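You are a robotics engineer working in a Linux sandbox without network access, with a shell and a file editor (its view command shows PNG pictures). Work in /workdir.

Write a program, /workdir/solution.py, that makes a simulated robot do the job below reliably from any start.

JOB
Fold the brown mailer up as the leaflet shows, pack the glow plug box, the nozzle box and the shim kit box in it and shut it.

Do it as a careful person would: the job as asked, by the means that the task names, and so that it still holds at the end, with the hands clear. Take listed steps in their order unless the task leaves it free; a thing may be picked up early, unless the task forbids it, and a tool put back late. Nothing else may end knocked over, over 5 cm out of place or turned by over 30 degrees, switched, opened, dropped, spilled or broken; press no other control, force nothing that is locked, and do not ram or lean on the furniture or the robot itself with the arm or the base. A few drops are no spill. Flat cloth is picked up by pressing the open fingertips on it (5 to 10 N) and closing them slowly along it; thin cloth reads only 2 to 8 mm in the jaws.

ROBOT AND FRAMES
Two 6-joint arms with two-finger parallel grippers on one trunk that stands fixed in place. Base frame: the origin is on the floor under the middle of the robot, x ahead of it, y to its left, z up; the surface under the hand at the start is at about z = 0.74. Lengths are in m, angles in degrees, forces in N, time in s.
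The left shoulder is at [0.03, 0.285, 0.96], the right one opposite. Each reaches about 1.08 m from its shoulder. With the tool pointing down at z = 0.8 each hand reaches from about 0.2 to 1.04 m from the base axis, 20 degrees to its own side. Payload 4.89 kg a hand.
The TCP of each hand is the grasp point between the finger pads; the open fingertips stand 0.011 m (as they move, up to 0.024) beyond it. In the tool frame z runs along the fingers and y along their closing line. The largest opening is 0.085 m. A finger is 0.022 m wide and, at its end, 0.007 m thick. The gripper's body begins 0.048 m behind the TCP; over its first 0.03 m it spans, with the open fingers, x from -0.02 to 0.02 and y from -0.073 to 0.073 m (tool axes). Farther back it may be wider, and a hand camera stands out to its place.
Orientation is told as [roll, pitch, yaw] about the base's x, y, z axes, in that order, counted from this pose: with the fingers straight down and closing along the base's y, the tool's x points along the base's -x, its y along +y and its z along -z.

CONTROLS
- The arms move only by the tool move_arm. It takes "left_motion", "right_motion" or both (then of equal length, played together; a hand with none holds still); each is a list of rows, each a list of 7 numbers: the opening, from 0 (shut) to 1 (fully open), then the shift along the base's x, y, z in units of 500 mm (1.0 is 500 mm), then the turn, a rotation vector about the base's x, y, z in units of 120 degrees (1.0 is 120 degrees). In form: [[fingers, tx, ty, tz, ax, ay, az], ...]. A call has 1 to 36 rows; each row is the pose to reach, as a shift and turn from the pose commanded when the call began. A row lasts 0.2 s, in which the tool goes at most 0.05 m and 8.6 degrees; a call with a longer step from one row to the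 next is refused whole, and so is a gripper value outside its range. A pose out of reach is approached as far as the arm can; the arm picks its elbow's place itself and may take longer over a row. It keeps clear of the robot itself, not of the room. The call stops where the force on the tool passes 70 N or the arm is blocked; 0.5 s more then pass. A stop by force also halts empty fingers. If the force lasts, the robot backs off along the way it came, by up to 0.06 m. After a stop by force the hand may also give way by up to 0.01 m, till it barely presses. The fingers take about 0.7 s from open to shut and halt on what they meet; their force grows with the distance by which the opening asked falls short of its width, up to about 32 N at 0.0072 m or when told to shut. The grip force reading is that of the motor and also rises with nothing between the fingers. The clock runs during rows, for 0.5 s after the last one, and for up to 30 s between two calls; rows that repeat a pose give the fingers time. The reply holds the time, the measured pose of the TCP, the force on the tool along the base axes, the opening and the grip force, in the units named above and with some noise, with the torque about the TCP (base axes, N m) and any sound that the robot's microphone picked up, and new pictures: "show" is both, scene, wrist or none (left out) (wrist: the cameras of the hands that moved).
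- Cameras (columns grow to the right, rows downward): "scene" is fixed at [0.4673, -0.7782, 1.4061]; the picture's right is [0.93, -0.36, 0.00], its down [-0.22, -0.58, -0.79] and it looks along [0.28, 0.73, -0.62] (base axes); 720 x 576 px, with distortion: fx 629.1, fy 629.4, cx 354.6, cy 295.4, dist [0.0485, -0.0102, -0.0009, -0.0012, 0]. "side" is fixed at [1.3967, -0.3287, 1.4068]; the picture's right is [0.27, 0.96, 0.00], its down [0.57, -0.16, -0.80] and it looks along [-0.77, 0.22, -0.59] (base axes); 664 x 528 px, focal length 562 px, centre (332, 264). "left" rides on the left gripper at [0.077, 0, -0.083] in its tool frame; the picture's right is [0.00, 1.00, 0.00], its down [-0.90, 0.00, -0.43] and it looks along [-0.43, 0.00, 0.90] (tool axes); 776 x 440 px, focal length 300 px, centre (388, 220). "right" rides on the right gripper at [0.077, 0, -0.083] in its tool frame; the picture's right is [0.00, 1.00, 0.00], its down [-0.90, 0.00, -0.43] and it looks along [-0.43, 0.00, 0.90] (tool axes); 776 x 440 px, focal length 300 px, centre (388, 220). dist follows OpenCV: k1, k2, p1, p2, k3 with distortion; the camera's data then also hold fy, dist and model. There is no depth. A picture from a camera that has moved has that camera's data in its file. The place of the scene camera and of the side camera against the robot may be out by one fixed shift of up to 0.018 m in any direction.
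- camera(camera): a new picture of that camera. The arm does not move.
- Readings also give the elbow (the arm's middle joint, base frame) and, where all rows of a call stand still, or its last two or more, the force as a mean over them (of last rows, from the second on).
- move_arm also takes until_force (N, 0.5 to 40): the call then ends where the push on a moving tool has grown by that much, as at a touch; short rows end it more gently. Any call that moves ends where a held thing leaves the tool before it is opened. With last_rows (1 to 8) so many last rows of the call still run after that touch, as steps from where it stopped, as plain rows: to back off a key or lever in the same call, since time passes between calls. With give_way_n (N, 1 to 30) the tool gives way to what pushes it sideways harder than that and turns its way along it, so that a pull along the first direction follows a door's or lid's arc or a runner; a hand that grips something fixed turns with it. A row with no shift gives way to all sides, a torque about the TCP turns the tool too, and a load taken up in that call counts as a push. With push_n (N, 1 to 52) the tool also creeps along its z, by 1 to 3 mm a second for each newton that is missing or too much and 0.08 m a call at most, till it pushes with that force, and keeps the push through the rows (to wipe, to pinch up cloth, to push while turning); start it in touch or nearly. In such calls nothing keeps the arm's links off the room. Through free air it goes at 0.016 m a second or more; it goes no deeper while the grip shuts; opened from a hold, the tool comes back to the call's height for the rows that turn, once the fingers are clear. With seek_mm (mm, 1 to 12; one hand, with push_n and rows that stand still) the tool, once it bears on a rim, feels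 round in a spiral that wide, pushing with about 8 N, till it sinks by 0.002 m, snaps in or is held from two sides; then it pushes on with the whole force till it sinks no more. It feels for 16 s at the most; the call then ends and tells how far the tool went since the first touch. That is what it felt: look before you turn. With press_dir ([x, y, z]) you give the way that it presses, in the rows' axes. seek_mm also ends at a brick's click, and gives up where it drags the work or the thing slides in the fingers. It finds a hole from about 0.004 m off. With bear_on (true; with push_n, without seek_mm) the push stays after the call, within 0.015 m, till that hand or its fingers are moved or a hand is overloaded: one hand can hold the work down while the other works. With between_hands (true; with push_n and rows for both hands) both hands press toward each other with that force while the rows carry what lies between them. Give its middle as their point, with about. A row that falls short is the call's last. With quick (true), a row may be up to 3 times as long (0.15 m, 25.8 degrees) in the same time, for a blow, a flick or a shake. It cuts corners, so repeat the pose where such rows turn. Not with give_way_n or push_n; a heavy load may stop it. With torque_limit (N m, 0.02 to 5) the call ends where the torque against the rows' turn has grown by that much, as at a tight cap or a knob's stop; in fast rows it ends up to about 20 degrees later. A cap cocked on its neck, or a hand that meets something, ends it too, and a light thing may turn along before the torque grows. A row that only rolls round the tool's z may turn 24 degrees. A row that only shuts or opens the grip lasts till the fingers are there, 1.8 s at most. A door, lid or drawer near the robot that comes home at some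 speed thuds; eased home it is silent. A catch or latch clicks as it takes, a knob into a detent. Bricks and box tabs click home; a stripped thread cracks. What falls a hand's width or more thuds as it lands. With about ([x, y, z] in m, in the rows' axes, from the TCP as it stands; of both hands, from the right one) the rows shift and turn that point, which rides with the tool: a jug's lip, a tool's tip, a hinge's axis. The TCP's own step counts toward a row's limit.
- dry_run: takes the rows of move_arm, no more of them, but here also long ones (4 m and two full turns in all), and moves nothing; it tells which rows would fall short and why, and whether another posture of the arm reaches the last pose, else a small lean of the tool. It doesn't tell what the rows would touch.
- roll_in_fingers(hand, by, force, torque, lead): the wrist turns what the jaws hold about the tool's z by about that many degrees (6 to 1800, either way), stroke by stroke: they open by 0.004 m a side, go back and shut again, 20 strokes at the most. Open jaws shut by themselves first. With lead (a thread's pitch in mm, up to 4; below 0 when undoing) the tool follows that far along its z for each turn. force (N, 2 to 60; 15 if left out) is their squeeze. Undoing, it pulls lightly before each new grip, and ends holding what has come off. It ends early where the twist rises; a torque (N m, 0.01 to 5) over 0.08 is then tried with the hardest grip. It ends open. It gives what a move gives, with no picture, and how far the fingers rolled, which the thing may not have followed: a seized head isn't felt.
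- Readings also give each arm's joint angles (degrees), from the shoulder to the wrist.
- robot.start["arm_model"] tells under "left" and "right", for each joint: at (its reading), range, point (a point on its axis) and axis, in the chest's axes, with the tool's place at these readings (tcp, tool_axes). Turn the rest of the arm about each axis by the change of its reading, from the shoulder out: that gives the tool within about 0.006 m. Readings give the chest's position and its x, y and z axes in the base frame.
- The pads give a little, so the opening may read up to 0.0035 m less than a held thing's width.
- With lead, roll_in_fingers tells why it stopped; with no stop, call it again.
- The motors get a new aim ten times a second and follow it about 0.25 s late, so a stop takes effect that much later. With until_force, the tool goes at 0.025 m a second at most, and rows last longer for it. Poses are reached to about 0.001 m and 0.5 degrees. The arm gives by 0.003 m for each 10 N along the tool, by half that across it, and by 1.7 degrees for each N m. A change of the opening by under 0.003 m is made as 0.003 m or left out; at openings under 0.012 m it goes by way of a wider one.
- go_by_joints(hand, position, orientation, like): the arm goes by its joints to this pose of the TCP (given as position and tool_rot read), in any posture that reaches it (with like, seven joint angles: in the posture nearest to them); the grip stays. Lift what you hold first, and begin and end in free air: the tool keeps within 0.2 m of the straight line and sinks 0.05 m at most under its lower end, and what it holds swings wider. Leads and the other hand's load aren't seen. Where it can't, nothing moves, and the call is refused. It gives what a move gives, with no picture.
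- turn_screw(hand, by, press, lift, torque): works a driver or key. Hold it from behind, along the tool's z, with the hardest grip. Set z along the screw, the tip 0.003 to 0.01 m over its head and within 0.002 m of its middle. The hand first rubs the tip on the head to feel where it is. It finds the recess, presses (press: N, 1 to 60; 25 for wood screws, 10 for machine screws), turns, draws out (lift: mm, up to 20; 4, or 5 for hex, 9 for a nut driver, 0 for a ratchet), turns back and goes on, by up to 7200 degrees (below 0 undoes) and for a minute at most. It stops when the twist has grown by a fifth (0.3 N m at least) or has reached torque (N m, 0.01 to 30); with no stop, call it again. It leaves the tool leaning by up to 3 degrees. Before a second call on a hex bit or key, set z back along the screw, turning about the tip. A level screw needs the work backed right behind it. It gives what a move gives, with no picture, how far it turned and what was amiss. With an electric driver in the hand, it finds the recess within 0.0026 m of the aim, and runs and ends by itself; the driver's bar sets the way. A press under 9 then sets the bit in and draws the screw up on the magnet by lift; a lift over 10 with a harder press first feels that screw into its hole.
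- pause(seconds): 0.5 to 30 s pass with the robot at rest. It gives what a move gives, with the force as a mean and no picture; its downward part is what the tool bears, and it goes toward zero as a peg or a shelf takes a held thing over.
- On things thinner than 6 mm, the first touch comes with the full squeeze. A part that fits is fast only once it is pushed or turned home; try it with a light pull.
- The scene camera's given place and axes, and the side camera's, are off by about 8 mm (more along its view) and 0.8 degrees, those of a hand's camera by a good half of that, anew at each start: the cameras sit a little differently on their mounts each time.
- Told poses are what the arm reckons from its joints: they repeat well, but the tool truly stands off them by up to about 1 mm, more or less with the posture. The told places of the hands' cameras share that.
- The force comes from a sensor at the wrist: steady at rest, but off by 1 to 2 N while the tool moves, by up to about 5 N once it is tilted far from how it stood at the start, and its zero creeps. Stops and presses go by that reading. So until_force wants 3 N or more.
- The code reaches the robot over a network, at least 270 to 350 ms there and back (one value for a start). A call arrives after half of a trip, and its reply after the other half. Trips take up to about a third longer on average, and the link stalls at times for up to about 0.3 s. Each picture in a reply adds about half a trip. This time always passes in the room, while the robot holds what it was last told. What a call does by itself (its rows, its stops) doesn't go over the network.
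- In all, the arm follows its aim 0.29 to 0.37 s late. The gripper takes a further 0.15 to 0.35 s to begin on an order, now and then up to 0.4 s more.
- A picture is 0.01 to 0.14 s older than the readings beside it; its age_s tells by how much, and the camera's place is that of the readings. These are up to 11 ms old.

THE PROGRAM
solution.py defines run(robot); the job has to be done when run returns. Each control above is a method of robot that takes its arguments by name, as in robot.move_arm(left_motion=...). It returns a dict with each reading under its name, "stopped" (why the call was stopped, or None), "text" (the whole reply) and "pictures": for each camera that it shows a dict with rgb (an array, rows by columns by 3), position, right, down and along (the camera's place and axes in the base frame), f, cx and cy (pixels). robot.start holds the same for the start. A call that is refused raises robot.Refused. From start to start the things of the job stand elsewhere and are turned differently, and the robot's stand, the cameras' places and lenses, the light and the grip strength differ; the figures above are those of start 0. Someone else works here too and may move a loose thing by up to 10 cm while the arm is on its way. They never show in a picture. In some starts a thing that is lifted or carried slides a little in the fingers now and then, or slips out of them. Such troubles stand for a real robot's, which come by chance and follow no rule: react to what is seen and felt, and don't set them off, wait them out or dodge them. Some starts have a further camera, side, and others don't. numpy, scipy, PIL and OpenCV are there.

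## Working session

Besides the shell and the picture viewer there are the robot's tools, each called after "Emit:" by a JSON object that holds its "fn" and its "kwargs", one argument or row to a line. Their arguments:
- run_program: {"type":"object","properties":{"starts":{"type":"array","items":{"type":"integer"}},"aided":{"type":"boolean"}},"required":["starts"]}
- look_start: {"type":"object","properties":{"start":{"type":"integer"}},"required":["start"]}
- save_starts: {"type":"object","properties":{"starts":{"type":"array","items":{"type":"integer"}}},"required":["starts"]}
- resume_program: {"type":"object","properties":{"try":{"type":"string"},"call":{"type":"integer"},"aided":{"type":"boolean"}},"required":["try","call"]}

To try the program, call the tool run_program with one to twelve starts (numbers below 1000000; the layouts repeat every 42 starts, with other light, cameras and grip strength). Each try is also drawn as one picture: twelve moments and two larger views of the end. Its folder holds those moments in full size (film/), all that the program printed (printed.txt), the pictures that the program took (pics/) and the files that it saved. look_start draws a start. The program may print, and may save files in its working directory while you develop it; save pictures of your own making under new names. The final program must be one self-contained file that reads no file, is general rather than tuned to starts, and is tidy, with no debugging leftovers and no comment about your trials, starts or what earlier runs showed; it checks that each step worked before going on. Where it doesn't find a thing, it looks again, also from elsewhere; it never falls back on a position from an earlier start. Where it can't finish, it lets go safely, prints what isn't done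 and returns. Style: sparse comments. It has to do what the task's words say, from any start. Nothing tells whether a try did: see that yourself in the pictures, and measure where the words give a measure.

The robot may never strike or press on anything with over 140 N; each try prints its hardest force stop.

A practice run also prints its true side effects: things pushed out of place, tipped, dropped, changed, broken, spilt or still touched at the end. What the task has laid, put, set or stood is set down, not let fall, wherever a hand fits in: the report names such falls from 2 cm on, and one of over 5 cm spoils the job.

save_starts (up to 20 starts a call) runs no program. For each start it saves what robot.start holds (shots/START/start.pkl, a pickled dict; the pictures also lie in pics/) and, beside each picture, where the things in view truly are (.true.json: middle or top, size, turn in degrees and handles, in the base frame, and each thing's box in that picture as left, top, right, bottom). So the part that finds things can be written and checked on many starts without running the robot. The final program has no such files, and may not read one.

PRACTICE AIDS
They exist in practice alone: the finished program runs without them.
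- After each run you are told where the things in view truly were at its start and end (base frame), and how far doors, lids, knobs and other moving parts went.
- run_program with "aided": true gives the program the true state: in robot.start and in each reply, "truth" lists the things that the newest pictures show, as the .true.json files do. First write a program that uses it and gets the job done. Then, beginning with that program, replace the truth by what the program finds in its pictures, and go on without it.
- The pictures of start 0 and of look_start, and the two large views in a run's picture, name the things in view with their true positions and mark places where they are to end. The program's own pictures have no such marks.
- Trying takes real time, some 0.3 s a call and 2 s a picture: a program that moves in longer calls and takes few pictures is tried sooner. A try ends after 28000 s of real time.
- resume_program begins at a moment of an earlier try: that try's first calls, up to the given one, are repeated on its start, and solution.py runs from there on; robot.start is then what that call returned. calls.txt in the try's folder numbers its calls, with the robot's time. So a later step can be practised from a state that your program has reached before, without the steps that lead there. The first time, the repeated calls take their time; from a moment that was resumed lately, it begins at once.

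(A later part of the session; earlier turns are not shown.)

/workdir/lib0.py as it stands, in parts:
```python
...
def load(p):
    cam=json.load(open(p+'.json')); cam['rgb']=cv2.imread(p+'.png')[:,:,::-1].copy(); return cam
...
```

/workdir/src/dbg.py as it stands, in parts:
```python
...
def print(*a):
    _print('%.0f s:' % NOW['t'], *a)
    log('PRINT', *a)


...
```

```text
truly, at the start (base frame, m): brown mailer middle [0.765, -0.07, 0.741], turned 98.0 degrees; glow plug box middle [0.667, 0.244, 0.748], turned -179.0 degrees; brown mailer inside top [0.761, -0.071, 0.743], turned 98.0 degrees; nozzle box middle [0.636, -0.466, 0.748], turned 45.0 degrees; shim kit box middle [0.49, -0.327, 0.748], turned -147.0 degrees; brown mailer right inner wall middle [0.733, 0.142, 0.741], turned to 0.0 degrees (shut 90.0, open 0.0); brown mailer right wall top middle [0.739, 0.103, 0.741], turned to 0.0 degrees (shut 90.0, open 0.0); brown mailer right back ear middle [0.657, 0.035, 0.741], turned to -0.0 degrees (shut 90.0, open 0.0); brown mailer right outer wall middle [0.745, 0.064, 0.741], turned to -0.0 degrees (shut 90.0, open 0.0); brown mailer right lid wing middle [0.566, 0.016, 0.741], turned to 0.0 degrees (shut 90.0, open 0.0); brown mailer right front ear middle [0.838, 0.062, 0.741], turned to -0.0 degrees (shut 90.0, open 0.0); brown mailer left lid wing middle [0.6, -0.21, 0.741], turned to 0.0 degrees (shut 90.0, open 0.0); brown mailer back wall middle [0.673, -0.084, 0.741], turned to -0.0 degrees (shut 90.0, open 0.0); brown mailer lid middle [0.582, -0.097, 0.741], turned to 0.0 degrees (shut 90.0, open 0.0); brown mailer left back ear middle [0.692, -0.202, 0.741], turned to 0.0 degrees (shut 90.0, open 0.0); brown mailer front wall middle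 [0.857, -0.056, 0.741], turned to 0.0 degrees (shut 90.0, open 0.0)
truly, at the end (base frame, m): brown mailer middle [0.617, 0.122, 0.741], turned -92.0 degrees; glow plug box middle [0.611, 0.122, 0.784], turned 88.0 degrees; brown mailer inside top [0.621, 0.122, 0.743], turned -92.0 degrees; nozzle box middle [0.621, 0.122, 0.767], turned -2.0 degrees; shim kit box middle [0.621, 0.12, 0.751], turned 178.0 degrees; brown mailer right wall top middle [0.614, 0.027, 0.814], turned to 91.3 degrees (shut 90.0, open 0.0); brown mailer left wall top middle [0.621, 0.217, 0.814], turned to 94.5 degrees (shut 90.0, open 0.0); brown mailer lid middle [0.617, 0.122, 0.812], turned to 91.4 degrees (shut 90.0, open 0.0); brown mailer right lid wing middle [0.616, 0.035, 0.785], turned to 90.4 degrees (shut 90.0, open 0.0); brown mailer left lid wing middle [0.622, 0.209, 0.785], turned to 90.1 degrees (shut 90.0, open 0.0); brown mailer left front ear middle [0.589, 0.218, 0.777], turned to 89.5 degrees (shut 90.0, open 0.0); brown mailer right front ear middle [0.582, 0.028, 0.777], turned to 89.5 degrees (shut 90.0, open 0.0); brown mailer right outer wall middle [0.614, 0.024, 0.778], turned to 89.6 degrees (shut 90.0, open 0.0); brown mailer right inner wall middle [0.614, 0.031, 0.778], turned to 88.1 degrees (shut 90.0, open 0.0); brown mailer left outer wall middle [0.621, 0.22, 0.778], turned to 89.7 degrees (shut 90.0, open 0.0); brown mailer left inner wall middle [0.62, 0.213, 0.778], turned to 84.9 degrees (shut 90.0, open 0.0)
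truly, parts that move: brown mailer right inner wall turns from 90 (shut) to 0 (open) degrees: 0 at the start, 0 to 99.8 on the way, 88.1 at the end; brown mailer right wall top turns from 90 (shut) to 0 (open) degrees: 0 at the start, -0.6 to 97.9 on the way, 91.3 at the end; brown mailer right back ear turns from 90 (shut) to 0 (open) degrees: -0 at the start, -47.2 to 159.4 on the way, 89.5 at the end; brown mailer right outer wall turns from 90 (shut) to 0 (open) degrees: -0 at the start, -0 to 90.3 on the way, 89.6 at the end; brown mailer right lid wing turns from 90 (shut) to 0 (open) degrees: 0 at the start, 0 to 168 on the way, 90.4 at the end; brown mailer right front ear turns from 90 (shut) to 0 (open) degrees: -0 at the start, -59 to 161.7 on the way, 89.5 at the end; brown mailer left lid wing turns from 90 (shut) to 0 (open) degrees: 0 at the start, 0 to 167.2 on the way, 90.1 at the end; brown mailer back wall turns from 90 (shut) to 0 (open) degrees: -0 at the start, -0 to 154.1 on the way, 91.1 at the end
1163 s: The mailer is folded, packed and shut.

start 70: the program ran to its end; ended at 1076 s after 440 calls; force stops 0; side effects: none; picture: runs/045_start70/film.png
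truly, at the start (base frame, m): brown mailer middle [0.653, -0.006, 0.741], turned -54.0 degrees; glow plug box middle [0.79, 0.329, 0.748], turned 120.0 degrees; brown mailer inside top [0.656, -0.004, 0.743], turned -54.0 degrees; nozzle box middle [0.618, -0.349, 0.748], turned 43.0 degrees; shim kit box middle [0.765, -0.383, 0.748], turned 117.0 degrees; brown mailer left inner wall middle [0.528, 0.168, 0.741], turned to 0.0 degrees (shut 90.0, open 0.0); brown mailer left wall top middle [0.551, 0.136, 0.741], turned to 0.0 degrees (shut 90.0, open 0.0); brown mailer left back ear middle [0.657, 0.145, 0.741], turned to 0.0 degrees (shut 90.0, open 0.0); brown mailer left outer wall middle [0.574, 0.104, 0.741], turned to -0.0 degrees (shut 90.0, open 0.0); brown mailer left lid wing middle [0.735, 0.194, 0.741], turned to 0.0 degrees (shut 90.0, open 0.0); brown mailer right inner wall middle [0.778, -0.18, 0.741], turned to 0.0 degrees (shut 90.0, open 0.0); brown mailer left front ear middle [0.508, 0.038, 0.741], turned to -0.0 degrees (shut 90.0, open 0.0); brown mailer right front ear middle [0.648, -0.157, 0.741], turned to -0.0 degrees (shut 90.0, open 0.0); brown mailer back wall middle [0.728, 0.048, 0.741], turned to -0.0 degrees (shut 90.0, open 0.0); brown mailer right wall top middle [0.755, -0.148, 0.741], turned to 0.0 degrees (shut 90.0, open 0.0); brown mailer lid middle [0.802, 0.102, 0.741], turned to -0.0 degrees (shut 90.0, open 0.0)
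truly, at the end (base frame, m): brown mailer middle [0.619, 0.112, 0.741], turned -89.0 degrees; glow plug box middle [0.612, 0.113, 0.784], turned 91.0 degrees; brown mailer inside top [0.623, 0.112, 0.743], turned -89.0 degrees; brown mailer right wall top middle [0.621, 0.017, 0.814], turned to 92.3 degrees (shut 90.0, open 0.0); brown mailer left wall top middle [0.616, 0.207, 0.814], turned to 92.4 degrees (shut 90.0, open 0.0); brown mailer lid middle [0.619, 0.112, 0.812], turned to 91.4 degrees (shut 90.0, open 0.0); brown mailer right lid wing middle [0.623, 0.026, 0.785], turned to 91.2 degrees (shut 90.0, open 0.0); brown mailer left lid wing middle [0.619, 0.199, 0.785], turned to 90.5 degrees (shut 90.0, open 0.0); brown mailer right front ear middle [0.589, 0.016, 0.777], turned to 89.5 degrees (shut 90.0, open 0.0); brown mailer left front ear middle [0.585, 0.206, 0.777], turned to 89.5 degrees (shut 90.0, open 0.0); brown mailer right outer wall middle [0.621, 0.013, 0.778], turned to 89.6 degrees (shut 90.0, open 0.0); brown mailer right inner wall middle [0.621, 0.021, 0.778], turned to 87.2 degrees (shut 90.0, open 0.0); brown mailer left outer wall middle [0.616, 0.21, 0.778], turned to 89.6 degrees (shut 90.0, open 0.0); brown mailer left inner wall middle [0.616, 0.203, 0.778], turned to 87.0 degrees (shut 90.0, open 0.0); brown mailer right back ear middle [0.651, 0.018, 0.776], turned to 89.5 degrees (shut 90.0, open 0.0); brown mailer left back ear middle [0.647, 0.208, 0.776], turned to 89.5 degrees (shut 90.0, open 0.0)
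truly, parts that move: brown mailer left inner wall turns from 90 (shut) to 0 (open) degrees: 0 at the start, 0 to 108.8 on the way, 87 at the end; brown mailer left wall top turns from 90 (shut) to 0 (open) degrees: 0 at the start, 0 to 98.1 on the way, 92.4 at the end; brown mailer left back ear turns from 90 (shut) to 0 (open) degrees: 0 at the start, -46.6 to 157 on the way, 89.5 at the end; brown mailer left outer wall turns from 90 (shut) to 0 (open) degrees: -0 at the start, -0 to 89.9 on the way, 89.6 at the end; brown mailer left lid wing turns from 90 (shut) to 0 (open) degrees: 0 at the start, 0 to 168.1 on the way, 90.5 at the end; brown mailer right inner wall turns from 90 (shut) to 0 (open) degrees: 0 at the start, 0 to 101.8 on the way, 87.2 at the end; brown mailer left front ear turns from 90 (shut) to 0 (open) degrees: -0 at the start, -62.7 to 163 on the way, 89.5 at the end; brown mailer right front ear turns from 90 (shut) to 0 (open) degrees: -0 at the start, -62.7 to 159.9 on the way, 89.5 at the end
686 s: Trying again: the nozzle box has moved
1074 s: The mailer is folded, packed and shut.

start 71: the program ran to its end; ended at 1000 s after 421 calls; force stops 0; side effects: none; picture: runs/045_start71/film.png
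truly, at the start (base frame, m): brown mailer middle [0.597, 0.011, 0.741], turned -68.0 degrees; glow plug box middle [0.757, 0.356, 0.748], turned 158.0 degrees; brown mailer inside top [0.601, 0.012, 0.743], turned -68.0 degrees; nozzle box middle [0.554, -0.33, 0.748], turned -134.0 degrees; shim kit box middle [0.722, -0.338, 0.748], turned -152.0 degrees; brown mailer left back ear middle [0.636, 0.157, 0.741], turned to 0.0 degrees (shut 90.0, open 0.0); brown mailer left lid wing middle [0.724, 0.186, 0.741], turned to 0.0 degrees (shut 90.0, open 0.0); brown mailer left wall top middle [0.531, 0.172, 0.741], turned to 0.0 degrees (shut 90.0, open 0.0); brown mailer left inner wall middle [0.516, 0.209, 0.741], turned to 0.0 degrees (shut 90.0, open 0.0); brown mailer left outer wall middle [0.546, 0.135, 0.741], turned to -0.0 degrees (shut 90.0, open 0.0); brown mailer back wall middle [0.683, 0.046, 0.741], turned to -0.0 degrees (shut 90.0, open 0.0); brown mailer lid middle [0.768, 0.081, 0.741], turned to -0.0 degrees (shut 90.0, open 0.0); brown mailer right inner wall middle [0.678, -0.187, 0.741], turned to 0.0 degrees (shut 90.0, open 0.0); brown mailer right wall top middle [0.664, -0.151, 0.741], turned to 0.0 degrees (shut 90.0, open 0.0); brown mailer tuck flap middle [0.849, 0.114, 0.741], turned to -0.0 degrees (shut 90.0, open 0.0); brown mailer left front ear middle [0.467, 0.087, 0.741], turned to -0.0 degrees (shut 90.0, open 0.0)
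truly, at the end (base frame, m): brown mailer middle [0.613, 0.11, 0.741], turned -89.0 degrees; glow plug box middle [0.607, 0.11, 0.784], turned 91.0 degrees; brown mailer inside top [0.617, 0.11, 0.743], turned -89.0 degrees; nozzle box middle [0.617, 0.111, 0.751], turned -179.0 degrees; shim kit box middle [0.619, 0.111, 0.768], turned -178.0 degrees; brown mailer right wall top middle [0.615, 0.015, 0.814], turned to 93.5 degrees (shut 90.0, open 0.0); brown mailer left wall top middle [0.612, 0.205, 0.814], turned to 94.5 degrees (shut 90.0, open 0.0); brown mailer lid middle [0.614, 0.11, 0.812], turned to 91.4 degrees (shut 90.0, open 0.0); brown mailer right lid wing middle [0.617, 0.024, 0.785], turned to 90.5 degrees (shut 90.0, open 0.0); brown mailer left lid wing middle [0.614, 0.197, 0.785], turned to 90.2 degrees (shut 90.0, open 0.0); brown mailer right front ear middle [0.583, 0.015, 0.777], turned to 89.5 degrees (shut 90.0, open 0.0); brown mailer left front ear middle [0.58, 0.205, 0.777], turned to 89.5 degrees (shut 90.0, open 0.0); brown mailer right outer wall middle [0.615, 0.012, 0.778], turned to 89.6 degrees (shut 90.0, open 0.0); brown mailer right inner wall middle [0.615, 0.019, 0.778], turned to 85.9 degrees (shut 90.0, open 0.0); brown mailer left outer wall middle [0.611, 0.209, 0.778], turned to 89.7 degrees (shut 90.0, open 0.0); brown mailer left inner wall middle [0.612, 0.202, 0.778], turned to 84.9 degrees (shut 90.0, open 0.0)
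truly, parts that move: brown mailer left back ear turns from 90 (shut) to 0 (open) degrees: 0 at the start, -45 to 158.2 on the way, 89.5 at the end; brown mailer left lid wing turns from 90 (shut) to 0 (open) degrees: 0 at the start, 0 to 168.2 on the way, 90.2 at the end; brown mailer left wall top turns from 90 (shut) to 0 (open) degrees: 0 at the start, 0 to 99.3 on the way, 94.5 at the end; brown mailer left inner wall turns from 90 (shut) to 0 (open) degrees: 0 at the start, 0 to 99.3 on the way, 84.9 at the end; brown mailer left outer wall turns from 90 (shut) to 0 (open) degrees: -0 at the start, -0 to 90.3 on the way, 89.7 at the end; brown mailer back wall turns from 90 (shut) to 0 (open) degrees: -0 at the start, -0 to 153.5 on the way, 91 at the end; brown mailer lid turns from 90 (shut) to 0 (open) degrees: -0 at the start, -16.9 to 91.4 on the way, 91.4 at the end; brown mailer right inner wall turns from 90 (shut) to 0 (open) degrees: 0 at the start, 0 to 99.3 on the way, 85.9 at the end
638 s: Trying again: stopped in row 3 (right hand): the held thing left the tool; the commanded pose is now the measured one
999 s: The mailer is folded, packed and shut.

start 72: the program ran to its end; ended at 972 s after 385 calls; force stops 0; side effects: none; picture: runs/045_start72/film.png
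truly, at the start (base frame, m): brown mailer middle [0.759, 0.03, 0.741], turned -17.0 degrees; glow plug box middle [0.792, 0.443, 0.748], turned 42.0 degrees; brown mailer inside top [0.76, 0.034, 0.743], turned -17.0 degrees; nozzle box middle [0.664, -0.278, 0.748], turned 105.0 degrees; shim kit box middle [0.819, -0.228, 0.748], turned 8.0 degrees; brown mailer left lid wing middle [0.705, 0.24, 0.741], turned to 0.0 degrees (shut 90.0, open 0.0); brown mailer tuck flap middle [0.84, 0.29, 0.741], turned to -0.0 degrees (shut 90.0, open 0.0); brown mailer left back ear middle [0.672, 0.154, 0.741], turned to 0.0 degrees (shut 90.0, open 0.0); brown mailer lid middle [0.814, 0.206, 0.741], turned to -0.0 degrees (shut 90.0, open 0.0); brown mailer left front ear middle [0.617, -0.021, 0.741], turned to -0.0 degrees (shut 90.0, open 0.0); brown mailer back wall middle [0.787, 0.119, 0.741], turned to -0.0 degrees (shut 90.0, open 0.0); brown mailer left wall top middle [0.592, 0.082, 0.741], turned to 0.0 degrees (shut 90.0, open 0.0); brown mailer left inner wall middle [0.555, 0.094, 0.741], turned to 0.0 degrees (shut 90.0, open 0.0); brown mailer left outer wall middle [0.63, 0.071, 0.741], turned to -0.0 degrees (shut 90.0, open 0.0); brown mailer front wall middle [0.731, -0.058, 0.741], turned to 0.0 degrees (shut 90.0, open 0.0)
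truly, at the end (base frame, m): brown mailer middle [0.628, 0.113, 0.741], turned -90.0 degrees; glow plug box middle [0.623, 0.114, 0.784], turned 91.0 degrees; brown mailer inside top [0.632, 0.113, 0.743], turned -90.0 degrees; nozzle box middle [0.632, 0.113, 0.767], turned 180.0 degrees; shim kit box middle [0.633, 0.113, 0.751], turned 0.0 degrees; brown mailer right wall top middle [0.628, 0.018, 0.814], turned to 93.3 degrees (shut 90.0, open 0.0); brown mailer left wall top middle [0.628, 0.208, 0.814], turned to 93.6 degrees (shut 90.0, open 0.0); brown mailer lid middle [0.628, 0.113, 0.812], turned to 91.4 degrees (shut 90.0, open 0.0); brown mailer right lid wing middle [0.63, 0.026, 0.785], turned to 89.7 degrees (shut 90.0, open 0.0); brown mailer right front ear middle [0.596, 0.018, 0.777], turned to 89.5 degrees (shut 90.0, open 0.0); brown mailer left front ear middle [0.596, 0.208, 0.777], turned to 89.5 degrees (shut 90.0, open 0.0); brown mailer left lid wing middle [0.63, 0.2, 0.785], turned to 90.0 degrees (shut 90.0, open 0.0); brown mailer right outer wall middle [0.628, 0.014, 0.778], turned to 89.6 degrees (shut 90.0, open 0.0); brown mailer right inner wall middle [0.628, 0.022, 0.778], turned to 86.2 degrees (shut 90.0, open 0.0); brown mailer left outer wall middle [0.628, 0.211, 0.778], turned to 89.6 degrees (shut 90.0, open 0.0); brown mailer left inner wall middle [0.628, 0.204, 0.778], turned to 85.9 degrees (shut 90.0, open 0.0)
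truly, parts that move: brown mailer left lid wing turns from 90 (shut) to 0 (open) degrees: 0 at the start, 0 to 167.2 on the way, 90 at the end; brown mailer tuck flap turns from 90 (shut) to 0 (open) degrees: -0 at the start, -0 to 114.9 on the way, 88.3 at the end; brown mailer left back ear turns from 90 (shut) to 0 (open) degrees: 0 at the start, -46 to 161.3 on the way, 89.5 at the end; brown mailer lid turns from 90 (shut) to 0 (open) degrees: -0 at the start, -17.3 to 91.4 on the way, 91.4 at the end; brown mailer left front ear turns from 90 (shut) to 0 (open) degrees: -0 at the start, -62.8 to 160.9 on the way, 89.5 at the end; brown mailer back wall turns from 90 (shut) to 0 (open) degrees: -0 at the start, -0 to 153.7 on the way, 91 at the end; brown mailer left wall top turns from 90 (shut) to 0 (open) degrees: 0 at the start, 0 to 99.3 on the way, 93.6 at the end; brown mailer left inner wall turns from 90 (shut) to 0 (open) degrees: 0 at the start, 0 to 109.9 on the way, 85.9 at the end
970 s: The mailer is folded, packed and shut.
```

```bash
cd /workdir
tail -8 runs/045_start66/log.txt | cut -c1-260; echo; tail -14 runs/045_start66/moves.txt | cut -c1-420; grep -h "MISS" runs/045_*/log.txt | cut -c1-200
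```

```text
 910 LOOK v376 hold_rim/confirm/look (633,115,268.7) 0.71 err[ 0.9  0.9 -0.3] 
 930 LOOK v383 shut/confirm/look (633,115,268.5) 0.62 err[ 1.1  1.3 -0.5] lid=-3.4/-5.0 flap=50.4/52.0
 935 #384 close/shut L[ -1.9  92.5 259.3] F[-0.8  0.6 -0.1] w55.2 r[ 93.3 -47.9  76.4] F[-0.1  2.5 21.1] w0.0 STOP:the left hand fell short of its aim left hand out of reach, approached as far as the arm can: row 9 (row 9: joint 3 at its end (1 is at the shoul
 935 PRINT Trying again: the left hand fell short of its aim
 937 #385 close/withdraw/let_go L[ -2.5  92.6 260.7] F[-0.9  0.5 -0.1] w55.2 r[ 93.2 -47.9  76.4] F[ 0.   2.5 21.7] w0.0 STOP:the left hand fell short of its aim left hand out of reach, approached as far as the arm can: row 5 (row 5: joint 3 at its end (1 is a
 937 PRINT Not done: shutting the mailer (the left hand fell short of its aim).
 939 #386 withdraw/let_go L[ -2.7  92.9 262.4] F[-0.5  0.5 -0.2] w55.2 r[ 93.2 -47.9  76.4] F[-0.1  2.3 21. ] w0.0 STOP:the left hand fell short of its aim left hand out of reach, approached as far as the arm can: row 5 (row 5: joint 3 at its end (1 is at the 
 939 PRINT The hands may not be clear (the left hand fell short of its aim).

 900 #371 shut/hold_rim/stand_by L[-232.8  -82.9  150.8] F[ 0.1  0.2 -0.1] w0.0 R[227.5 -73.  149.2] F[-0.5 -0.1  0.3] w0.0
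 902 #372 close/shut/hold_rim R[113.7 -46.3 112.4] F[-0.1  0.8  0. ] w0.0
 904 #373 close/shut/hold_rim R[ 93.1 -46.8  81.9] F[-0.5  0.8 -0.4] w0.0
 907 #374 shut/hold_rim/press R[ 93.2 -47.8  76.4] F[-0.1  2.5 21.4] w0.0
 910 #375 hold_rim/confirm/look L[-108.   -70.   277.4] F[-0.4  0.7 -1.2] w85.1 r[ 93.2 -47.8  76.4] F[ 0.1  2.3 21.3] w0.0
 913 #377 close/shut/crease_flap L[  0.4  65.7 267.9] F[0.4 0.2 0.2] w51.2 r[ 93.3 -47.8  76.4] F[-0.5  2.2 21.1] w0.0
 914 #378 close/shut/crease_flap L[ -0.2  65.3 266.3] F[0.4 0.  0.3] w51.2 r[ 93.2 -47.8  76.4] F[-0.3  2.2 21.1] w0.0
 918 #379 close/shut/crease_flap L[ -0.1  63.4 221.5] F[ 0.3 -0.1  1.6] w2.9 r[ 93.2 -47.8  76.4] F[-0.2  2.4 21.1] w0.0
 924 #380 close/shut/crease_flap L[  0.2  66.2 182.3] F[ 0.3 -2.4  2.3] w2.9 r[ 93.3 -47.9  76.4] F[-0.2  2.5 21.1] w0.0
 928 #381 close/shut/crease_flap L[ -0.4  25.  241.8] F[ 0.4  0.2 -0.3] w51.5 r[ 93.2 -47.9  76.4] F[-0.1  2.6 21.3] w0.0
 930 #382 shut/confirm/look L[-108.8  -70.   277. ] F[-0.4  0.9 -0.9] w85.1 r[ 93.1 -47.9  76.4] F[ 0.   2.5 21. ] w0.0
 935 #384 close/shut L[ -1.9  92.5 259.3] F[-0.8  0.6 -0.1] w55.2 r[ 93.3 -47.9  76.4] F[-0.1  2.5 21.1] w0.0 STOP:the left hand fell short of its aim left hand out of reach, approached as far as the arm can: row 9 (row 9: joint 3 at its end (1 is at the shoulder); short by 0.003 m and 1.0 degrees)
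 937 #385 close/withdraw/let_go L[ -2.5  92.6 260.7] F[-0.9  0.5 -0.1] w55.2 r[ 93.2 -47.9  76.4] F[ 0.   2.5 21.7] w0.0 STOP:the left hand fell short of its aim left hand out of reach, approached as far as the arm can: row 5 (row 5: joint 3 at its end (1 is at the shoulder); short by 0.018 m and 0.0 degrees)
 939 #386 withdraw/let_go L[ -2.7  92.9 262.4] F[-0.5  0.5 -0.2] w55.2 r[ 93.2 -47.9  76.4] F[-0.1  2.3 21. ] w0.0 STOP:the left hand fell short of its aim left hand out of reach, approached as far as the arm can: row 5 (row 5: joint 3 at its end (1 is at the shoulder); short by 0.018 m and 0.0 degrees)
   3 BOX v2 bring_home/survey nozz None 0.17+0.20 true(494,-300,-30.0) z0.748 tilt 0 VISION MISS
  10 BOX v5 bring_home/survey nozz None 0.48+0.48 true(494,-300,-30.0) z0.748 tilt 0 VISION MISS
  50 BOX v26 bring_home/survey nozz None 0.20+0.18 true(494,-300,-30.0) z0.748 tilt 0 VISION MISS
  57 BOX v29 bring_home/survey nozz None 0.43+0.36 true(494,-300,-30.0) z0.748 tilt 0 VISION MISS
  97 BOX v50 bring_home/survey nozz None 0.17+0.13 true(494,-300,-30.0) z0.748 tilt 0 VISION MISS
 104 BOX v53 bring_home/survey nozz None 0.43+0.18 true(494,-300,-30.0) z0.748 tilt 0 VISION MISS
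 134 BOX v68 bring_home/survey nozz None 0.22+0.27 true(494,-300,-30.0) z0.748 tilt 0 VISION MISS
 141 BOX v71 bring_home/survey nozz None 0.48+0.50 true(494,-300,-30.0) z0.748 tilt 0 VISION MISS
 748 BOX v315 pack/seek/survey nozz None 0.20+0.20 true(494,-300,-30.0) z0.748 tilt 0 VISION MISS
 753 BOX v318 pack/seek/survey nozz None 0.45+0.57 true(494,-300,-30.0) z0.748 tilt 0 VISION MISS
   2 BOX v2 bring_home/survey nozz None 0.73+0.67 true(601,-333,147.0) z0.748 tilt 0 VISION MISS
 103 BOX v47 bring_home/survey nozz None 0.75+0.65 true(601,-333,147.0) z0.748 tilt 0 VISION MISS
 133 BOX v62 bring_home/survey nozz None 0.74+0.66 true(601,-333,147.0) z0.748 tilt 0 VISION MISS
  15 BOX v9 bring_home/park/grasp shim None 0.35+0.68 true(557,-235,107.0) z0.748 tilt 0 VISION MISS
  40 BOX v21 bring_home/park/grasp shim None 0.36+0.48 true(557,-235,107.0) z0.748 tilt 0 VISION MISS
 654 BOX v266 fill/pack/grasp shim None 0.09+0.86 true(811,-323,168.0) z0.748 tilt 0 VISION MISS
 687 BOX v283 fill/pack/grasp shim None 0.09+0.86 true(811,-323,168.0) z0.748 tilt 0 VISION MISS
 722 BOX v301 fill/pack/grasp shim None 0.07+0.86 true(811,-323,168.0) z0.748 tilt 0 VISION MISS
   3 BOX v2 bring_home/survey nozz None 0.23+1.00 true(503,-413,73.0) z0.748 tilt 0 VISION MISS
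  47 BOX v23 bring_home/survey nozz None 0.23+1.00 true(503,-413,73.0) z0.748 tilt 0 VISION MISS
  82 BOX v38 bring_home/survey nozz None 0.21+1.00 true(503,-413,73.0) z0.748 tilt 0 VISION MISS
 142 BOX v65 bring_home/survey nozz None 0.22+1.00 true(503,-413,73.0) z0.748 tilt 0 VISION MISS
   3 BOX v2 bring_home/survey shim (631,-459,40.6) 0.64+0.75 err[-46.1 187.7   7.6] VISION MISS
  44 BOX v20 bring_home/survey shim (631,-459,40.2) 0.64+0.75 err[-46.3 187.8   7.2] VISION MISS
  74 BOX v32 bring_home/survey shim None 0.66+0.67 true(490,-327,-147.0) z0.748 tilt 0 VISION MISS
 112 BOX v47 bring_home/survey shim None 0.66+0.71 true(490,-327,-147.0) z0.748 tilt 0 VISION MISS
 150 BOX v62 bring_home/survey shim None 0.66+0.67 true(490,-327,-147.0) z0.748 tilt 0 VISION MISS
 183 BOX v77 bring_home/survey shim None 0.66+0.67 true(490,-327,-147.0) z0.748 tilt 0 VISION MISS
 740 BOX v286 pack/seek/survey shim None 0.66+0.67 true(490,-327,-147.0) z0.748 tilt 0 VISION MISS
 766 BOX v297 pack/seek/survey shim None 0.66+0.67 true(502,-284,-147.0) z0.748 tilt 0 VISION MISS
 770 BOX v300 pack/seek/survey shim (632,-462,40.5) 0.64+0.76 err[-11.9 219.8   7.5] VISION MISS
 796 BOX v308 pack/seek/survey shim None 0.62+0.59 true(489,-269,-122.0) z0.748 tilt 0 VISION MISS
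 800 BOX v311 pack/seek/survey shim None 0.59+0.61 true(489,-269,-122.0) z0.748 tilt 0 VISION MISS
```

View /workdir/runs/045_start66/film.png

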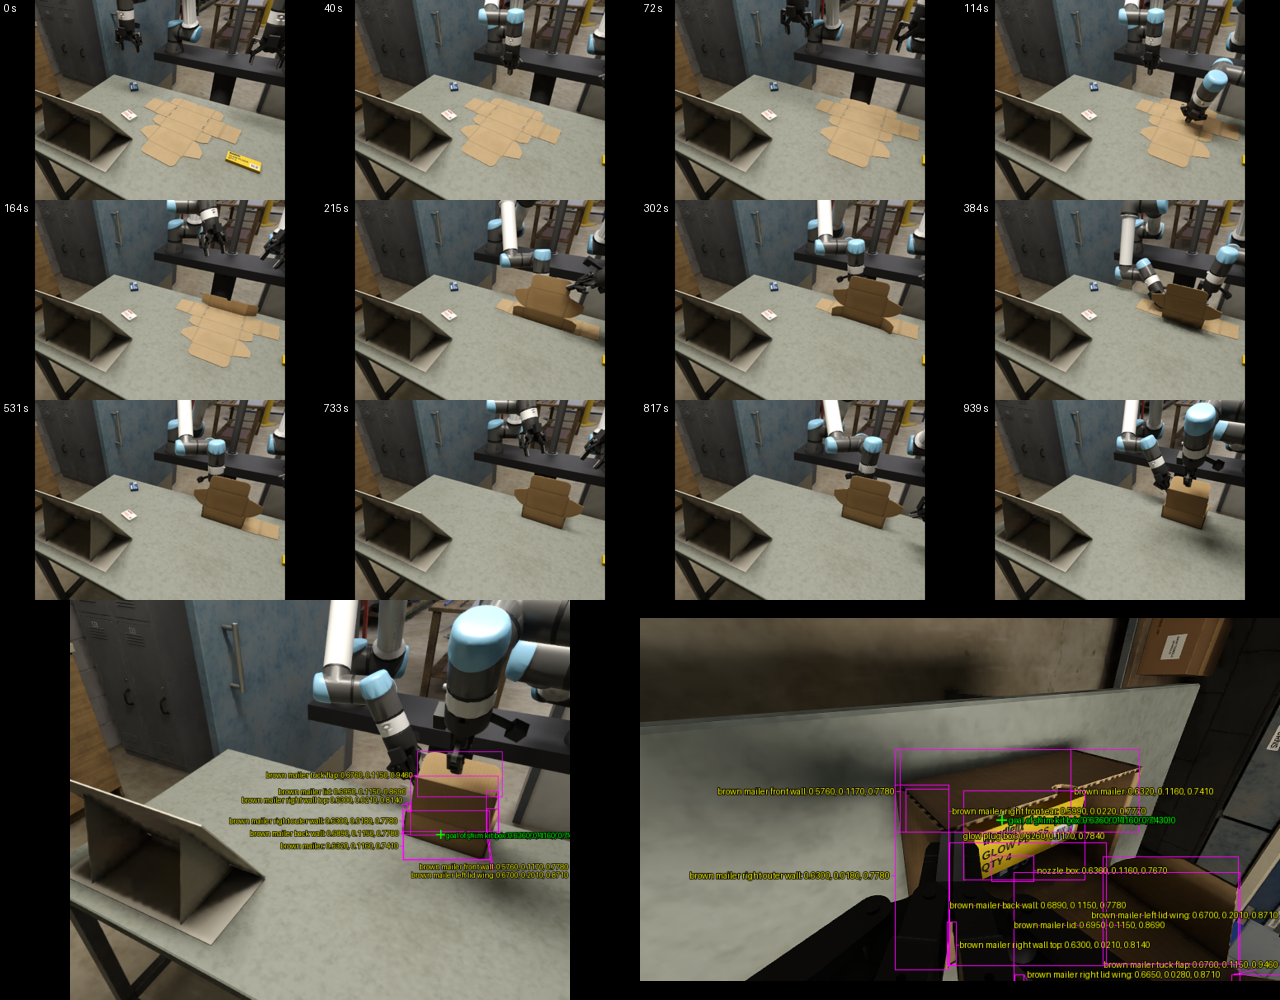

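```bash
cd /workdir && cat t4.py fake.py; cat vh.py; cat v11.py v12.py
```

```text
# kinematic dry run: python3 t4.py start ["code"]
from chk import *
import fake, sys
g={}; exec(''.join(open('src/%s.py'%f).read() for f in 'motion model plan eyes watch fold job'.split()),g)
rb=fake.Fake(int(sys.argv[1]))
marks=[]
import traceback
P=g['Place']; T=rb.T
W={'place':P(*T['brown mailer']['centre'][:2],T['brown mailer']['yaw']),'goods':{k:P(*T[k]['centre'][:2],T[k]['yaw']) for k in g['GOODS']}}
g['Watcher'].view=lambda s,h:None
g['find_blank']=lambda v:W['place']
g['find_box']=lambda v,name,around,reach,*a:W['goods'][name] if abs(W['goods'][name].o[2]-around[2])<.002 else None
g['fit_mailer']=lambda v,p,a,*b,**k:(p,a,1)
g['read_mailer']=lambda v,p,a,u:(p,a,1)
def after(c,n,f):
    old=getattr(g[c],n); setattr(g[c],n,lambda s,*a,**k:(lambda r,x:r if x is None else x)(old(s,*a,**k),f(s,*a)))
after('Folder','pry_front',lambda s:True)
after('Folder','drag',lambda s,way:W.update(place=way[-1]))
after('Folder','roll_side',lambda s,side:s.latched.add(side))
g['Arms'].width=lambda s,h:(lambda fn:3 if 'pinch' in fn else g['GOODS'][JOB[0].load[1]][1] if 'holds' in fn else 3 if JOB[0].holder==h and s.aim[h].tip[2]>.765 and s.aim[h].grip==0 and 'let_go' in fn else 1000*s.last[h+'_width'])([f.name for f in traceback.extract_stack()])
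JOB=[]; after('Watcher','__init__',lambda s,r:JOB.append(s))
old_sd=g['Packer'].set_down
def sd(s,pose):
    name=s.load[1]; old_sd(s,pose); x=pose.R[:,0]; W['goods'][name]=P(*pose.tip[:2],np.degrees(np.arctan2(x[1],x[0])),pose.tip[2]-.002); print('   set',name,W['goods'][name].o.round(3).tolist())
g['Packer'].set_down=sd
old_ps=g['pulling_shift']
def ps(name,*a):
    d=old_ps(name,*a); q=W['goods'][name]; W['goods'][name]=P(*(q.o+d)[:2],q.yaw); print('   pull',name,q.o.round(3).tolist(),d.round(3).tolist()); return d
g['pulling_shift']=ps
old_play=g['Arms'].play
def play(s,*a):
    r=old_play(s,*a); marks.append((rb.n,'/'.join([f.name for f in traceback.extract_stack() if f.name not in ('move','play','fly','<lambda>','<module>','run','attempt','insist','views')][-3:]))); return r
g['Arms'].play=play
if len(sys.argv)>2:
    g['F']=g['Job'](rb); g['W']=W; exec(sys.argv[2],g)
else: g['run'](rb)
print('time',rb.r['t'],'calls',rb.n)
pickle.dump((rb.trace,marks),open('trace.pkl','wb'))
M=g['HOME']
cur={}; last=None
from itertools import groupby
for n,rows in groupby(rb.trace,key=lambda t:t[0]):
    rows=list(rows); K=max(r[1] for r in rows); msgs=[]
    for k in sorted({*range(3,K,4),K}):
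        for r in rows:
            if r[1]==k:
                Q=Pose(r[3]+TIP*r[4][:,2],r[4],r[5]); cur[r[2]]=(Q,)+body(r[2],Q,M)
        msg=''
        for h in {r[2] for r in rows}:
            Q,B,q,e=cur[h]
            if e>1: msg+=f' {h} IK{e:.0f}'
            msg+=''.join(f' {h} LIM{j}:{a:.0f}' for j,a in zip(J,q) if not AM[h]['range'][j][0]+6<a<AM[h]['range'][j][1]-6)
            if h=='right' and B['_p'][3][1]<-0.465: msg+=' w1(%.2f,%.2f,%.2f)'%tuple(B['_p'][3])
            for nme,X in B.items():
                if nme not in('_p','pad','backing') and X[:,2].min()<8: msg+=f' {h} {nme}/table {X[:,2].min():.0f}'
        if len(cur)==2:
            L=np.vstack([X for nme,X in cur['left'][1].items() if nme!='_p'])[::2]; Rr=np.vstack([X for nme,X in cur['right'][1].items() if nme!='_p'])[::2]
            d=cKDTree(L).query(Rr,distance_upper_bound=30)[0].min()
            if d<22: msg+=f' arms {d:.0f}'
        if msg: msgs.append(f'{k}:{msg}')
    if msgs: print(n,dict(marks).get(n),' '.join(msgs)[:150])
"""kinematic stand-in for the robot: catches code errors, records aims"""
import pickle, json, sys, numpy as np
from scipy.spatial.transform import Rotation as Rot
D=np.diag([-1.,1,-1])
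class Refused(Exception): pass
class Fake:
    Refused=Refused
    def __init__(s,n):
        s.start=pickle.load(open(f'/workdir/shots/{n}/start.pkl','rb')); s.T=json.load(open('/workdir/all_truth.json'))[str(n%42)]
        s.start['truth']=list(s.T.values()); s.r={k:v for k,v in s.start.items() if k!='pictures'}; s.r['stopped']=None; s.trace=[]; s.n=0
    def camera(s,camera): s.r['t']+=.45; return {'truth':list(s.T.values()),'pictures':{}}
    def move_arm(s,left_motion=None,right_motion=None,**o):
        r=dict(s.r); s.n+=1
        for h,m in (('left',left_motion),('right',right_motion)):
            if m is None: continue
            assert 1<=len(m)<=36
            m=np.array(m); p0=np.array(r[h+'_position']); R0=Rot.from_euler('xyz',r[h+'_tool_rot'],degrees=True)
            st=np.diff(np.vstack([np.zeros(3),m[:,1:4]*.5]),axis=0); assert np.linalg.norm(st,axis=1).max()<=.0501,st
            Rs=Rot.from_rotvec(np.vstack([np.zeros(3),m[:,4:]*120]),degrees=True); assert np.degrees((Rs[1:]*Rs[:-1].inv()).magnitude()).max()<=8.6
            for k in range(len(m)): s.trace.append((s.n,k,h,p0+m[k,1:4]*.5,(Rs[k+1]*R0).as_matrix()@D,m[k,0]))
            r[h+'_position']=list(p0+m[-1,1:4]*.5); r[h+'_tool_rot']=list((Rs[-1]*R0).as_euler('xyz',degrees=True)); r[h+'_width']=m[-1,0]*.085
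            n=len(m)
        r['t']=s.r['t']+n*.2+.9; r['text']=''; r['pictures']={}; r['truth']=list(s.T.values()); s.r=r; return r
"""offline harness: rebuild views from views.jsonl"""
import json, glob, os, numpy as np, cv2
from PIL import Image
src=''.join(open('/workdir/src/%s.py'%n).read() for n in 'motion model plan eyes watch fold job'.split())
exec(compile(src,'sol','exec'),globals())
np.set_printoptions(precision=1,suppress=True,linewidth=200)
TN = {'front': 'front wall', 'back': 'back wall', 'lid': 'lid', 'flap': 'tuck flap'}
for _s in HANDS:
    for _k, _v in {'front ear': 'front ear', 'back ear': 'back ear', 'outer': 'outer wall', 'top': 'wall top', 'inner': 'inner wall', 'wing': 'lid wing'}.items():
        TN[_s + ' ' + _k] = _s + ' ' + _v
def records(run):
    d=glob.glob('/workdir/runs/%s'%run)[0]
    P=[]
    for f in sorted(glob.glob(d+'/pics/*_left.json')+glob.glob(d+'/pics/*_right.json')):
        j=json.load(open(f)); j['file']=f[:-5]+'.png'; P.append(j)
    out={}; k={'left':-1,'right':-1}
    for l in open(d+'/views.jsonl'):
        v=json.loads(l)
        c=[(i,p) for i,p in enumerate(P) if i>k[v['hand']] and v['hand'] in os.path.basename(p['file']) and np.linalg.norm(np.array(p['position'])-v['position'])<2e-4]
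        if not c: continue
        k[v['hand']],v['pic']=c[0]
        out[v['n']]=v
    return out
def view(r):
    p=dict(r['pic']); p['rgb']=np.array(Image.open(p['file']).convert('RGB'))
    c=Camera(); c.cast=np.array(r['cast']); c.mount=np.array(r['mount'])
    h={k:Pose(*v) for k,v in r['hands'].items()}
    v=View(p,c,h[r['hand']],h[OTHER[r['hand']]]); v.raw=p['rgb']; v.truth={t['name']:t for t in r['truth'] or []}
    return v
def tang(T): return {k: T['brown mailer ' + v]['now'] for k, v in TN.items() if 'brown mailer ' + v in T}
def draw(v,shape,img=None,col=(0,255,0),k=2):
    if img is None: img=cv2.resize(v.raw,None,fx=k,fy=k,interpolation=cv2.INTER_CUBIC)
    for p in shape.edges(v)[2]: cv2.circle(img,tuple(int(round(x)) for x in (p+0.5)*k-0.5),1,col,-1)
    return img
def save(imgs,cols=2,name='pics/a.png'):
    h=max(i.shape[0] for i in imgs); w=max(i.shape[1] for i in imgs)
    o=np.zeros((h*((len(imgs)+cols-1)//cols),w*cols,3),np.uint8)
    for k,i in enumerate(imgs): o[k//cols*h:k//cols*h+i.shape[0],k%cols*w:k%cols*w+i.shape[1]]=i
    Image.fromarray(o).save('/workdir/'+name)
from vh import *
import sys, vh
from multiprocessing import Pool
def fit_box2(views, name, place, reaches=(10, 7, 5, 3, 2)):
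    def placed(x):
        return Place(x[0] / 1000, x[1] / 1000, x[2], x[3]/1000)
    x, found, count = fit(views, lambda x: box_shape(name, placed(x)), [*place.o[:2] * 1000, place.yaw, place.o[2]*1000], [15, 15, 15, 1.5], reaches)
    return placed(x), found[0] / max(count[0], 15)
def job(run):
    R=records(run); out=[]
    log=[l.split() for l in open('runs/%s/log.txt'%run) if ' BOX ' in l and '/grasp' in l]
    for l in log:
        n=int(l[2][1:]); name=[g for g in GOODS if g.startswith(l[4])][0]
        r=R[n]; v=view(r); g=r['goods'][name]; where=Place(*g)
        t=v.truth.get(name); tp=Place(*t['centre'][:2],t['yaw'])
        p1,s1=fit_box([v],name,where); p2,s2=fit_box2([v],name,where)
        # false guesses: box expected 25..60 mm off
        rng=np.random.default_rng(n); f=[]
        for k in range(4):
            a=rng.uniform(0,6.28); d=rng.uniform(0.025,0.09)
            w=Place(where.o[0]+d*np.cos(a),where.o[1]+d*np.sin(a),where.yaw)
            p,s=fit_box2([v],name,w)
            if p.apart(tp,40)>8: f.append(s)
        out.append('%s %d %s h%.0f %s s1 %.2f e%.1f | s2 %.2f e%.1f dz%.1f false %.2f'%(run,n,name[:4],r['hands'][r['hand']][0][2]*1000-740,l[6][:4],s1,p1.apart(tp,40),s2,Place(*p2.o[:2],p2.yaw).apart(tp,40),p2.o[2]*1000-740,max(f+[0])))
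    return out
if __name__=='__main__':
    runs=[os.path.basename(p) for a in sys.argv[1:] for p in sorted(glob.glob('runs/'+a))]
    with Pool(2) as P:
        for out in P.imap(job,runs): print('\n'.join(out))
from vh import *
import sys, vh
from multiprocessing import Pool
S={}
_sb,_fb=vh.search_box,vh.fit_box
def sb(*a):
    p,S['score']=_sb(*a); S['share']=[]; return p,S['score']
def fb(*a):
    p,s=_fb(*a); S['share'].append(s); return p,s
vh.search_box,vh.fit_box=sb,fb
def job(run):
    R=records(run); out=[]; done=set()
    for n in sorted(R):
        r=R[n]
        if n in done or not (r['tag'].endswith('overviews') or r['tag'].endswith('fill/look')): continue
        done|={n,n+1}
        views=[view(R[n]),view(R[n+1])]; T={**views[0].truth,**views[1].truth}
        if r['tag'].endswith('overviews'):
            s='%s %d survey'%(run,n)
            for name in GOODS:
                p=vh.find_box(views,name,(0.70,-0.03,0.74),(0.3,0.62),None,0)
                t=T.get(name); e=p.apart(Place(*t['centre'][:2],t['yaw']),40) if t else 999
                s+=' | %s %.2f+%.2f=%.2f e%.0f%s'%(name[:4],S['score'],max(S['share']),S['score']+1.5*max(S['share']),e,' (in)' if t and t['centre'][2]>0.75 else '')
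        else:
            s='%s %d packed'%(run,n); pl=Place(*r['place'])
            ins=[t['centre'][2] for k,t in T.items() if k in GOODS and t['centre'][2]>0.75]
            level=max(ins)*1000-740+8
            for name in GOODS:
                if name in T and T[name]['centre'][2]>0.75: continue
                lb=GOODS[name][0]>100; x,y,z=pl.at((0,-10 if lb else 4,level)); b=Place(x,y,pl.yaw+(0 if lb else 90),z)
                p=vh.find_box(views,name,b.o,(0.06,0.04),b,0)
                s+=' | FALSE %s %.2f+%.2f=%.2f'%(name[:4],S['score'],max(S['share']),S['score']+1.5*max(S['share']))
        out.append(s)
    return out
if __name__=='__main__':
    runs=[os.path.basename(p) for a in sys.argv[1:] for p in sorted(glob.glob('runs/'+a))]
    with Pool(2) as P:
        for out in P.imap(job,runs): print('\n'.join(out))
```

```bash
cd /workdir && cat chk.py | head -60; cat > t7.py <<'E'
import pickle, glob, numpy as np
for n in sorted(int(p.split('/')[1]) for p in glob.glob('shots/*/start.pkl'))[:60]:
    s=pickle.load(open(f'shots/{n}/start.pkl','rb'))
    am=s['arm_model']['left']
    if n<1: print(am.keys(), [k for k in s if k not in('pictures',)])
    print(n, np.round(s['chest position'],3), np.round(s['left_elbow'],3), end=' | ')
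E
python3 t7.py
```

```text
"""offline clearance / IK check"""
import pickle, numpy as np
exec(open('/workdir/src/motion.py').read()); exec(open('/workdir/src/model.py').read())
from scipy.spatial import cKDTree
np.set_printoptions(precision=1, suppress=True, linewidth=200)
AM = pickle.load(open('/workdir/shots/0/start.pkl','rb'))['arm_model']
J=[0,1,3,4,5,6]
def fk(h,q):
    m=AM[h]; Q=np.eye(3); t=np.zeros(3); pts=[];ax=[]
    for j,a in zip(J,q):
        p=np.array(m['point'][j]);x=np.array(m['axis'][j])
        pts.append(Q@p+t+[0,0,.96]);ax.append(Q@x)
        r=turn(x,a-m['at'][j]); t=Q@(p-r@p)+t; Q=Q@r
    R=Q@np.array(m['tool_axes']).T
    return Q@np.array(m['tcp'])+t+[0,0,.96],R,np.array(pts),np.array(ax)
def ik(h,P):
    m=AM[h]; q=np.array([m['at'][j] for j in J]); p,R,_,_=fk(h,q); P0=Pose(p+TIP*R[:,2],R)
    for s in list(np.linspace(0,1,15)[1:])+[1]*12:
        T=P0.toward(P,s)
        for _ in range(2):
            p,R,pts,ax=fk(h,q)
            e=np.r_[T.tcp-p,Rot.from_matrix(T.R@R.T).as_rotvec()*0.3]
            Jm=np.vstack([np.cross(ax,p-pts).T,ax.T*0.3])
            q=q+np.degrees(np.linalg.solve(Jm.T@Jm+1e-4*np.eye(6),Jm.T@e))
    return q,np.linalg.norm(e)*1000
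def box(x,y,h,st=4):
    g=[np.linspace(a,b,max(2,int(abs(b-a)/st)+1)) for a,b in (x,y,h)]
    return np.stack(np.meshgrid(*g),-1).reshape(-1,3)
def seg(a,b,r,xw):
    o=[]
    for s in np.linspace(0,1,14):
        c=np.array(a)+s*(np.array(b)-a)
        for t in np.arange(0,360,45): 
            for x in (-xw,0,xw): o.append([x,c[0]+r*np.cos(np.radians(t)),c[1]+r*np.sin(np.radians(t))])
    return np.array(o)
def gripper(g):
    w=85*g; s=np.interp(w,[26,51,68,85],[0,3.2,6.3,11.5]); k=w/2
    F={'pad':box((-11,11),(k,k+6),(s,s+38),3),'backing':box((-7.5,7.5),(k+7,k+13),(s+7,s+42),3),
       'link':np.vstack([seg((k+8,s+45),(k+24,s+52),6.5,14),seg((k+24,s+52),(56+.13*w,90+.3*w),6.5,14),seg((k+8,s+45),(13,105),6,19),seg((56+.13*w,90+.3*w),(32,110),6,8)])}
    F={n:np.vstack([p,p*[1,-1,1]]) for n,p in F.items()}
    F['base']=np.vstack([box((-14,14),(-25,25),(75,100)),box((-14,14),(-43,43),(100,130))])
    F['cyl']=np.array([[39*np.cos(t),39*np.sin(t),h] for t in np.radians(np.arange(0,360,12)) for h in np.arange(128,312,6)])
    F['conn']=box((-58,-32),(-20,20),(112,152)); F['cam']=np.vstack([box((65,103),(-16,16),(112,146)),box((38,70),(-6,6),(135,155))])
    return {n:p*[1,1,-1] for n,p in F.items()}
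def caps(a,b,r):
    n=int(np.linalg.norm(b-a)/0.012)+2; d=np.random.RandomState(0).randn(60,3); d/=np.linalg.norm(d,axis=1)[:,None]
    return (np.linspace(a,b,n)[:,None]+r*d).reshape(-1,3)
def body(h,P,M):
    q,e=ik(h,P); _,_,pts,ax=fk(h,q)
    B={n:M.local(P.tip+p@P.R.T/1000) for n,p in gripper(P.grip).items()}
    w3=P.tip-0.266*P.R[:,2]
    B['w2']=M.local(caps(w3,pts[4]+unit(pts[4]-w3)*0.015,0.042)); B['w1']=M.local(caps(pts[4],pts[3],0.042)); B['fore']=M.local(caps(pts[3],pts[2],0.045)); B['_p']=pts
    return B,q,e
def pdist(name,ang,X):
    Q,t=panel_frame(name,ang); L=(X-t)@Q; poly=np.array(PANELS[name][3],float); a=poly; b=np.roll(poly,-1,0); d=b-a
    r=L[:,None,:2]-a; s=np.clip((r*d).sum(-1)/(d*d).sum(-1),0,1); D=np.linalg.norm(r-s[...,None]*d,axis=-1).min(1)
    y=L[:,1:2]; c=((a[:,1]>y)!=(b[:,1]>y))&(L[:,0:1]<d[:,0]*(y-a[:,1])/(d[:,1]+1e-12)+a[:,0]); D[c.sum(1)%2==1]=0
    return (np.hypot(D,np.abs(L[:,2]-CARD/2))-CARD/2).min()
M0=Place(0.62,0.08,-90)
def check(tag,ang,left=None,right=None,lim=9,M=None):
dict_keys(['at', 'range', 'point', 'axis', 'slides', 'tcp', 'tool_axes']) ['stopped', 'text', 't', 'left_position', 'left_tool_rot', 'left_contact_force', 'left_moment', 'left_width', 'left_finger_force', 'left_joint angles', 'left_elbow', 'right_position', 'right_tool_rot', 'right_contact_force', 'right_moment', 'right_width', 'right_finger_force', 'right_joint angles', 'right_elbow', 'chest position', 'chest axes', 'arm_model']
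0 [0.   0.   0.96] [0.156 0.392 1.373] | 1 [-0.    0.    0.96] [0.085 0.408 1.384] | 2 [0.   0.   0.96] [0.118 0.402 1.381] | 3 [-0.   -0.    0.96] [0.184 0.39  1.366] | 4 [ 0.   -0.    0.96] [0.173 0.422 1.37 ] | 5 [-0.    0.    0.96] [0.147 0.401 1.376] | 6 [ 0.   -0.    0.96] [0.068 0.413 1.385] | 7 [ 0.   -0.    0.96] [0.119 0.397 1.38 ] | 8 [-0.   -0.    0.96] [0.091 0.412 1.384] | 9 [-0.   -0.    0.96] [0.043 0.415 1.385] | 10 [-0.    0.    0.96] [0.164 0.403 1.372] | 11 [-0.    0.    0.96] [0.098 0.405 1.383] | 12 [0.   0.   0.96] [0.185 0.376 1.364] | 13 [0.   0.   0.96] [0.105 0.401 1.382] | 14 [ 0.   -0.    0.96] [0.095 0.404 1.383] | 15 [-0.   -0.    0.96] [0.24  0.391 1.344] | 16 [ 0.   -0.    0.96] [0.131 0.401 1.379] | 17 [-0.    0.    0.96] [0.12  0.409 1.381] | 18 [-0.   -0.    0.96] [0.13  0.407 1.379] | 19 [-0.   -0.    0.96] [0.121 0.393 1.38 ] | 20 [-0.    0.    0.96] [0.157 0.407 1.374] | 21 [0.   0.   0.96] [0.143 0.394 1.376] | 22 [0.   0.   0.96] [0.229 0.42  1.35 ] | 23 [ 0.   -0.    0.96] [0.116 0.396 1.381] | 24 [ 0.   -0.    0.96] [0.143 0.388 1.376] | 25 [0.   0.   0.96] [0.042 0.415 1.385] | 26 [ 0.   -0.    0.96] [0.143 0.408 1.377] | 27 [0.   0.   0.96] [0.12  0.396 1.38 ] | 28 [ 0.   -0.    0.96] [0.201 0.389 1.36 ] | 29 [0.   0.   0.96] [0.107 0.4   1.382] | 30 [-0.    0.    0.96] [0.103 0.411 1.383] | 31 [0.   0.   0.96] [0.137 0.394 1.377] | 32 [-0.   -0.    0.96] [0.126 0.392 1.379] | 33 [ 0.   -0.    0.96] [0.174 0.39  1.368] | 34 [-0.   -0.    0.96] [0.111 0.398 1.381] | 35 [-0.    0.    0.96] [0.089 0.406 1.384] | 36 [-0.   -0.    0.96] [0.091 0.406 1.384] | 37 [-0.   -0.    0.96] [0.12  0.397 1.38 ] | 38 [-0.   -0.    0.96] [0.154 0.402 1.374] | 39 [ 0.   -0.    0.96] [0.213 0.36  1.352] | 40 [ 0.   -0.    0.96] [0.164 0.407 1.372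] | 41 [-0.    0.    0.96] [0.226 0.358 1.347] | 42 [-0.   -0.    0.96] [0.188 0.403 1.365] | 43 [-0.   -0.    0.96] [0.22  0.383 1.352] | 44 [-0.   -0.    0.96] [0.152 0.409 1.375] | 45 [ 0.   -0.    0.96] [0.098 0.403 1.383] | 
```

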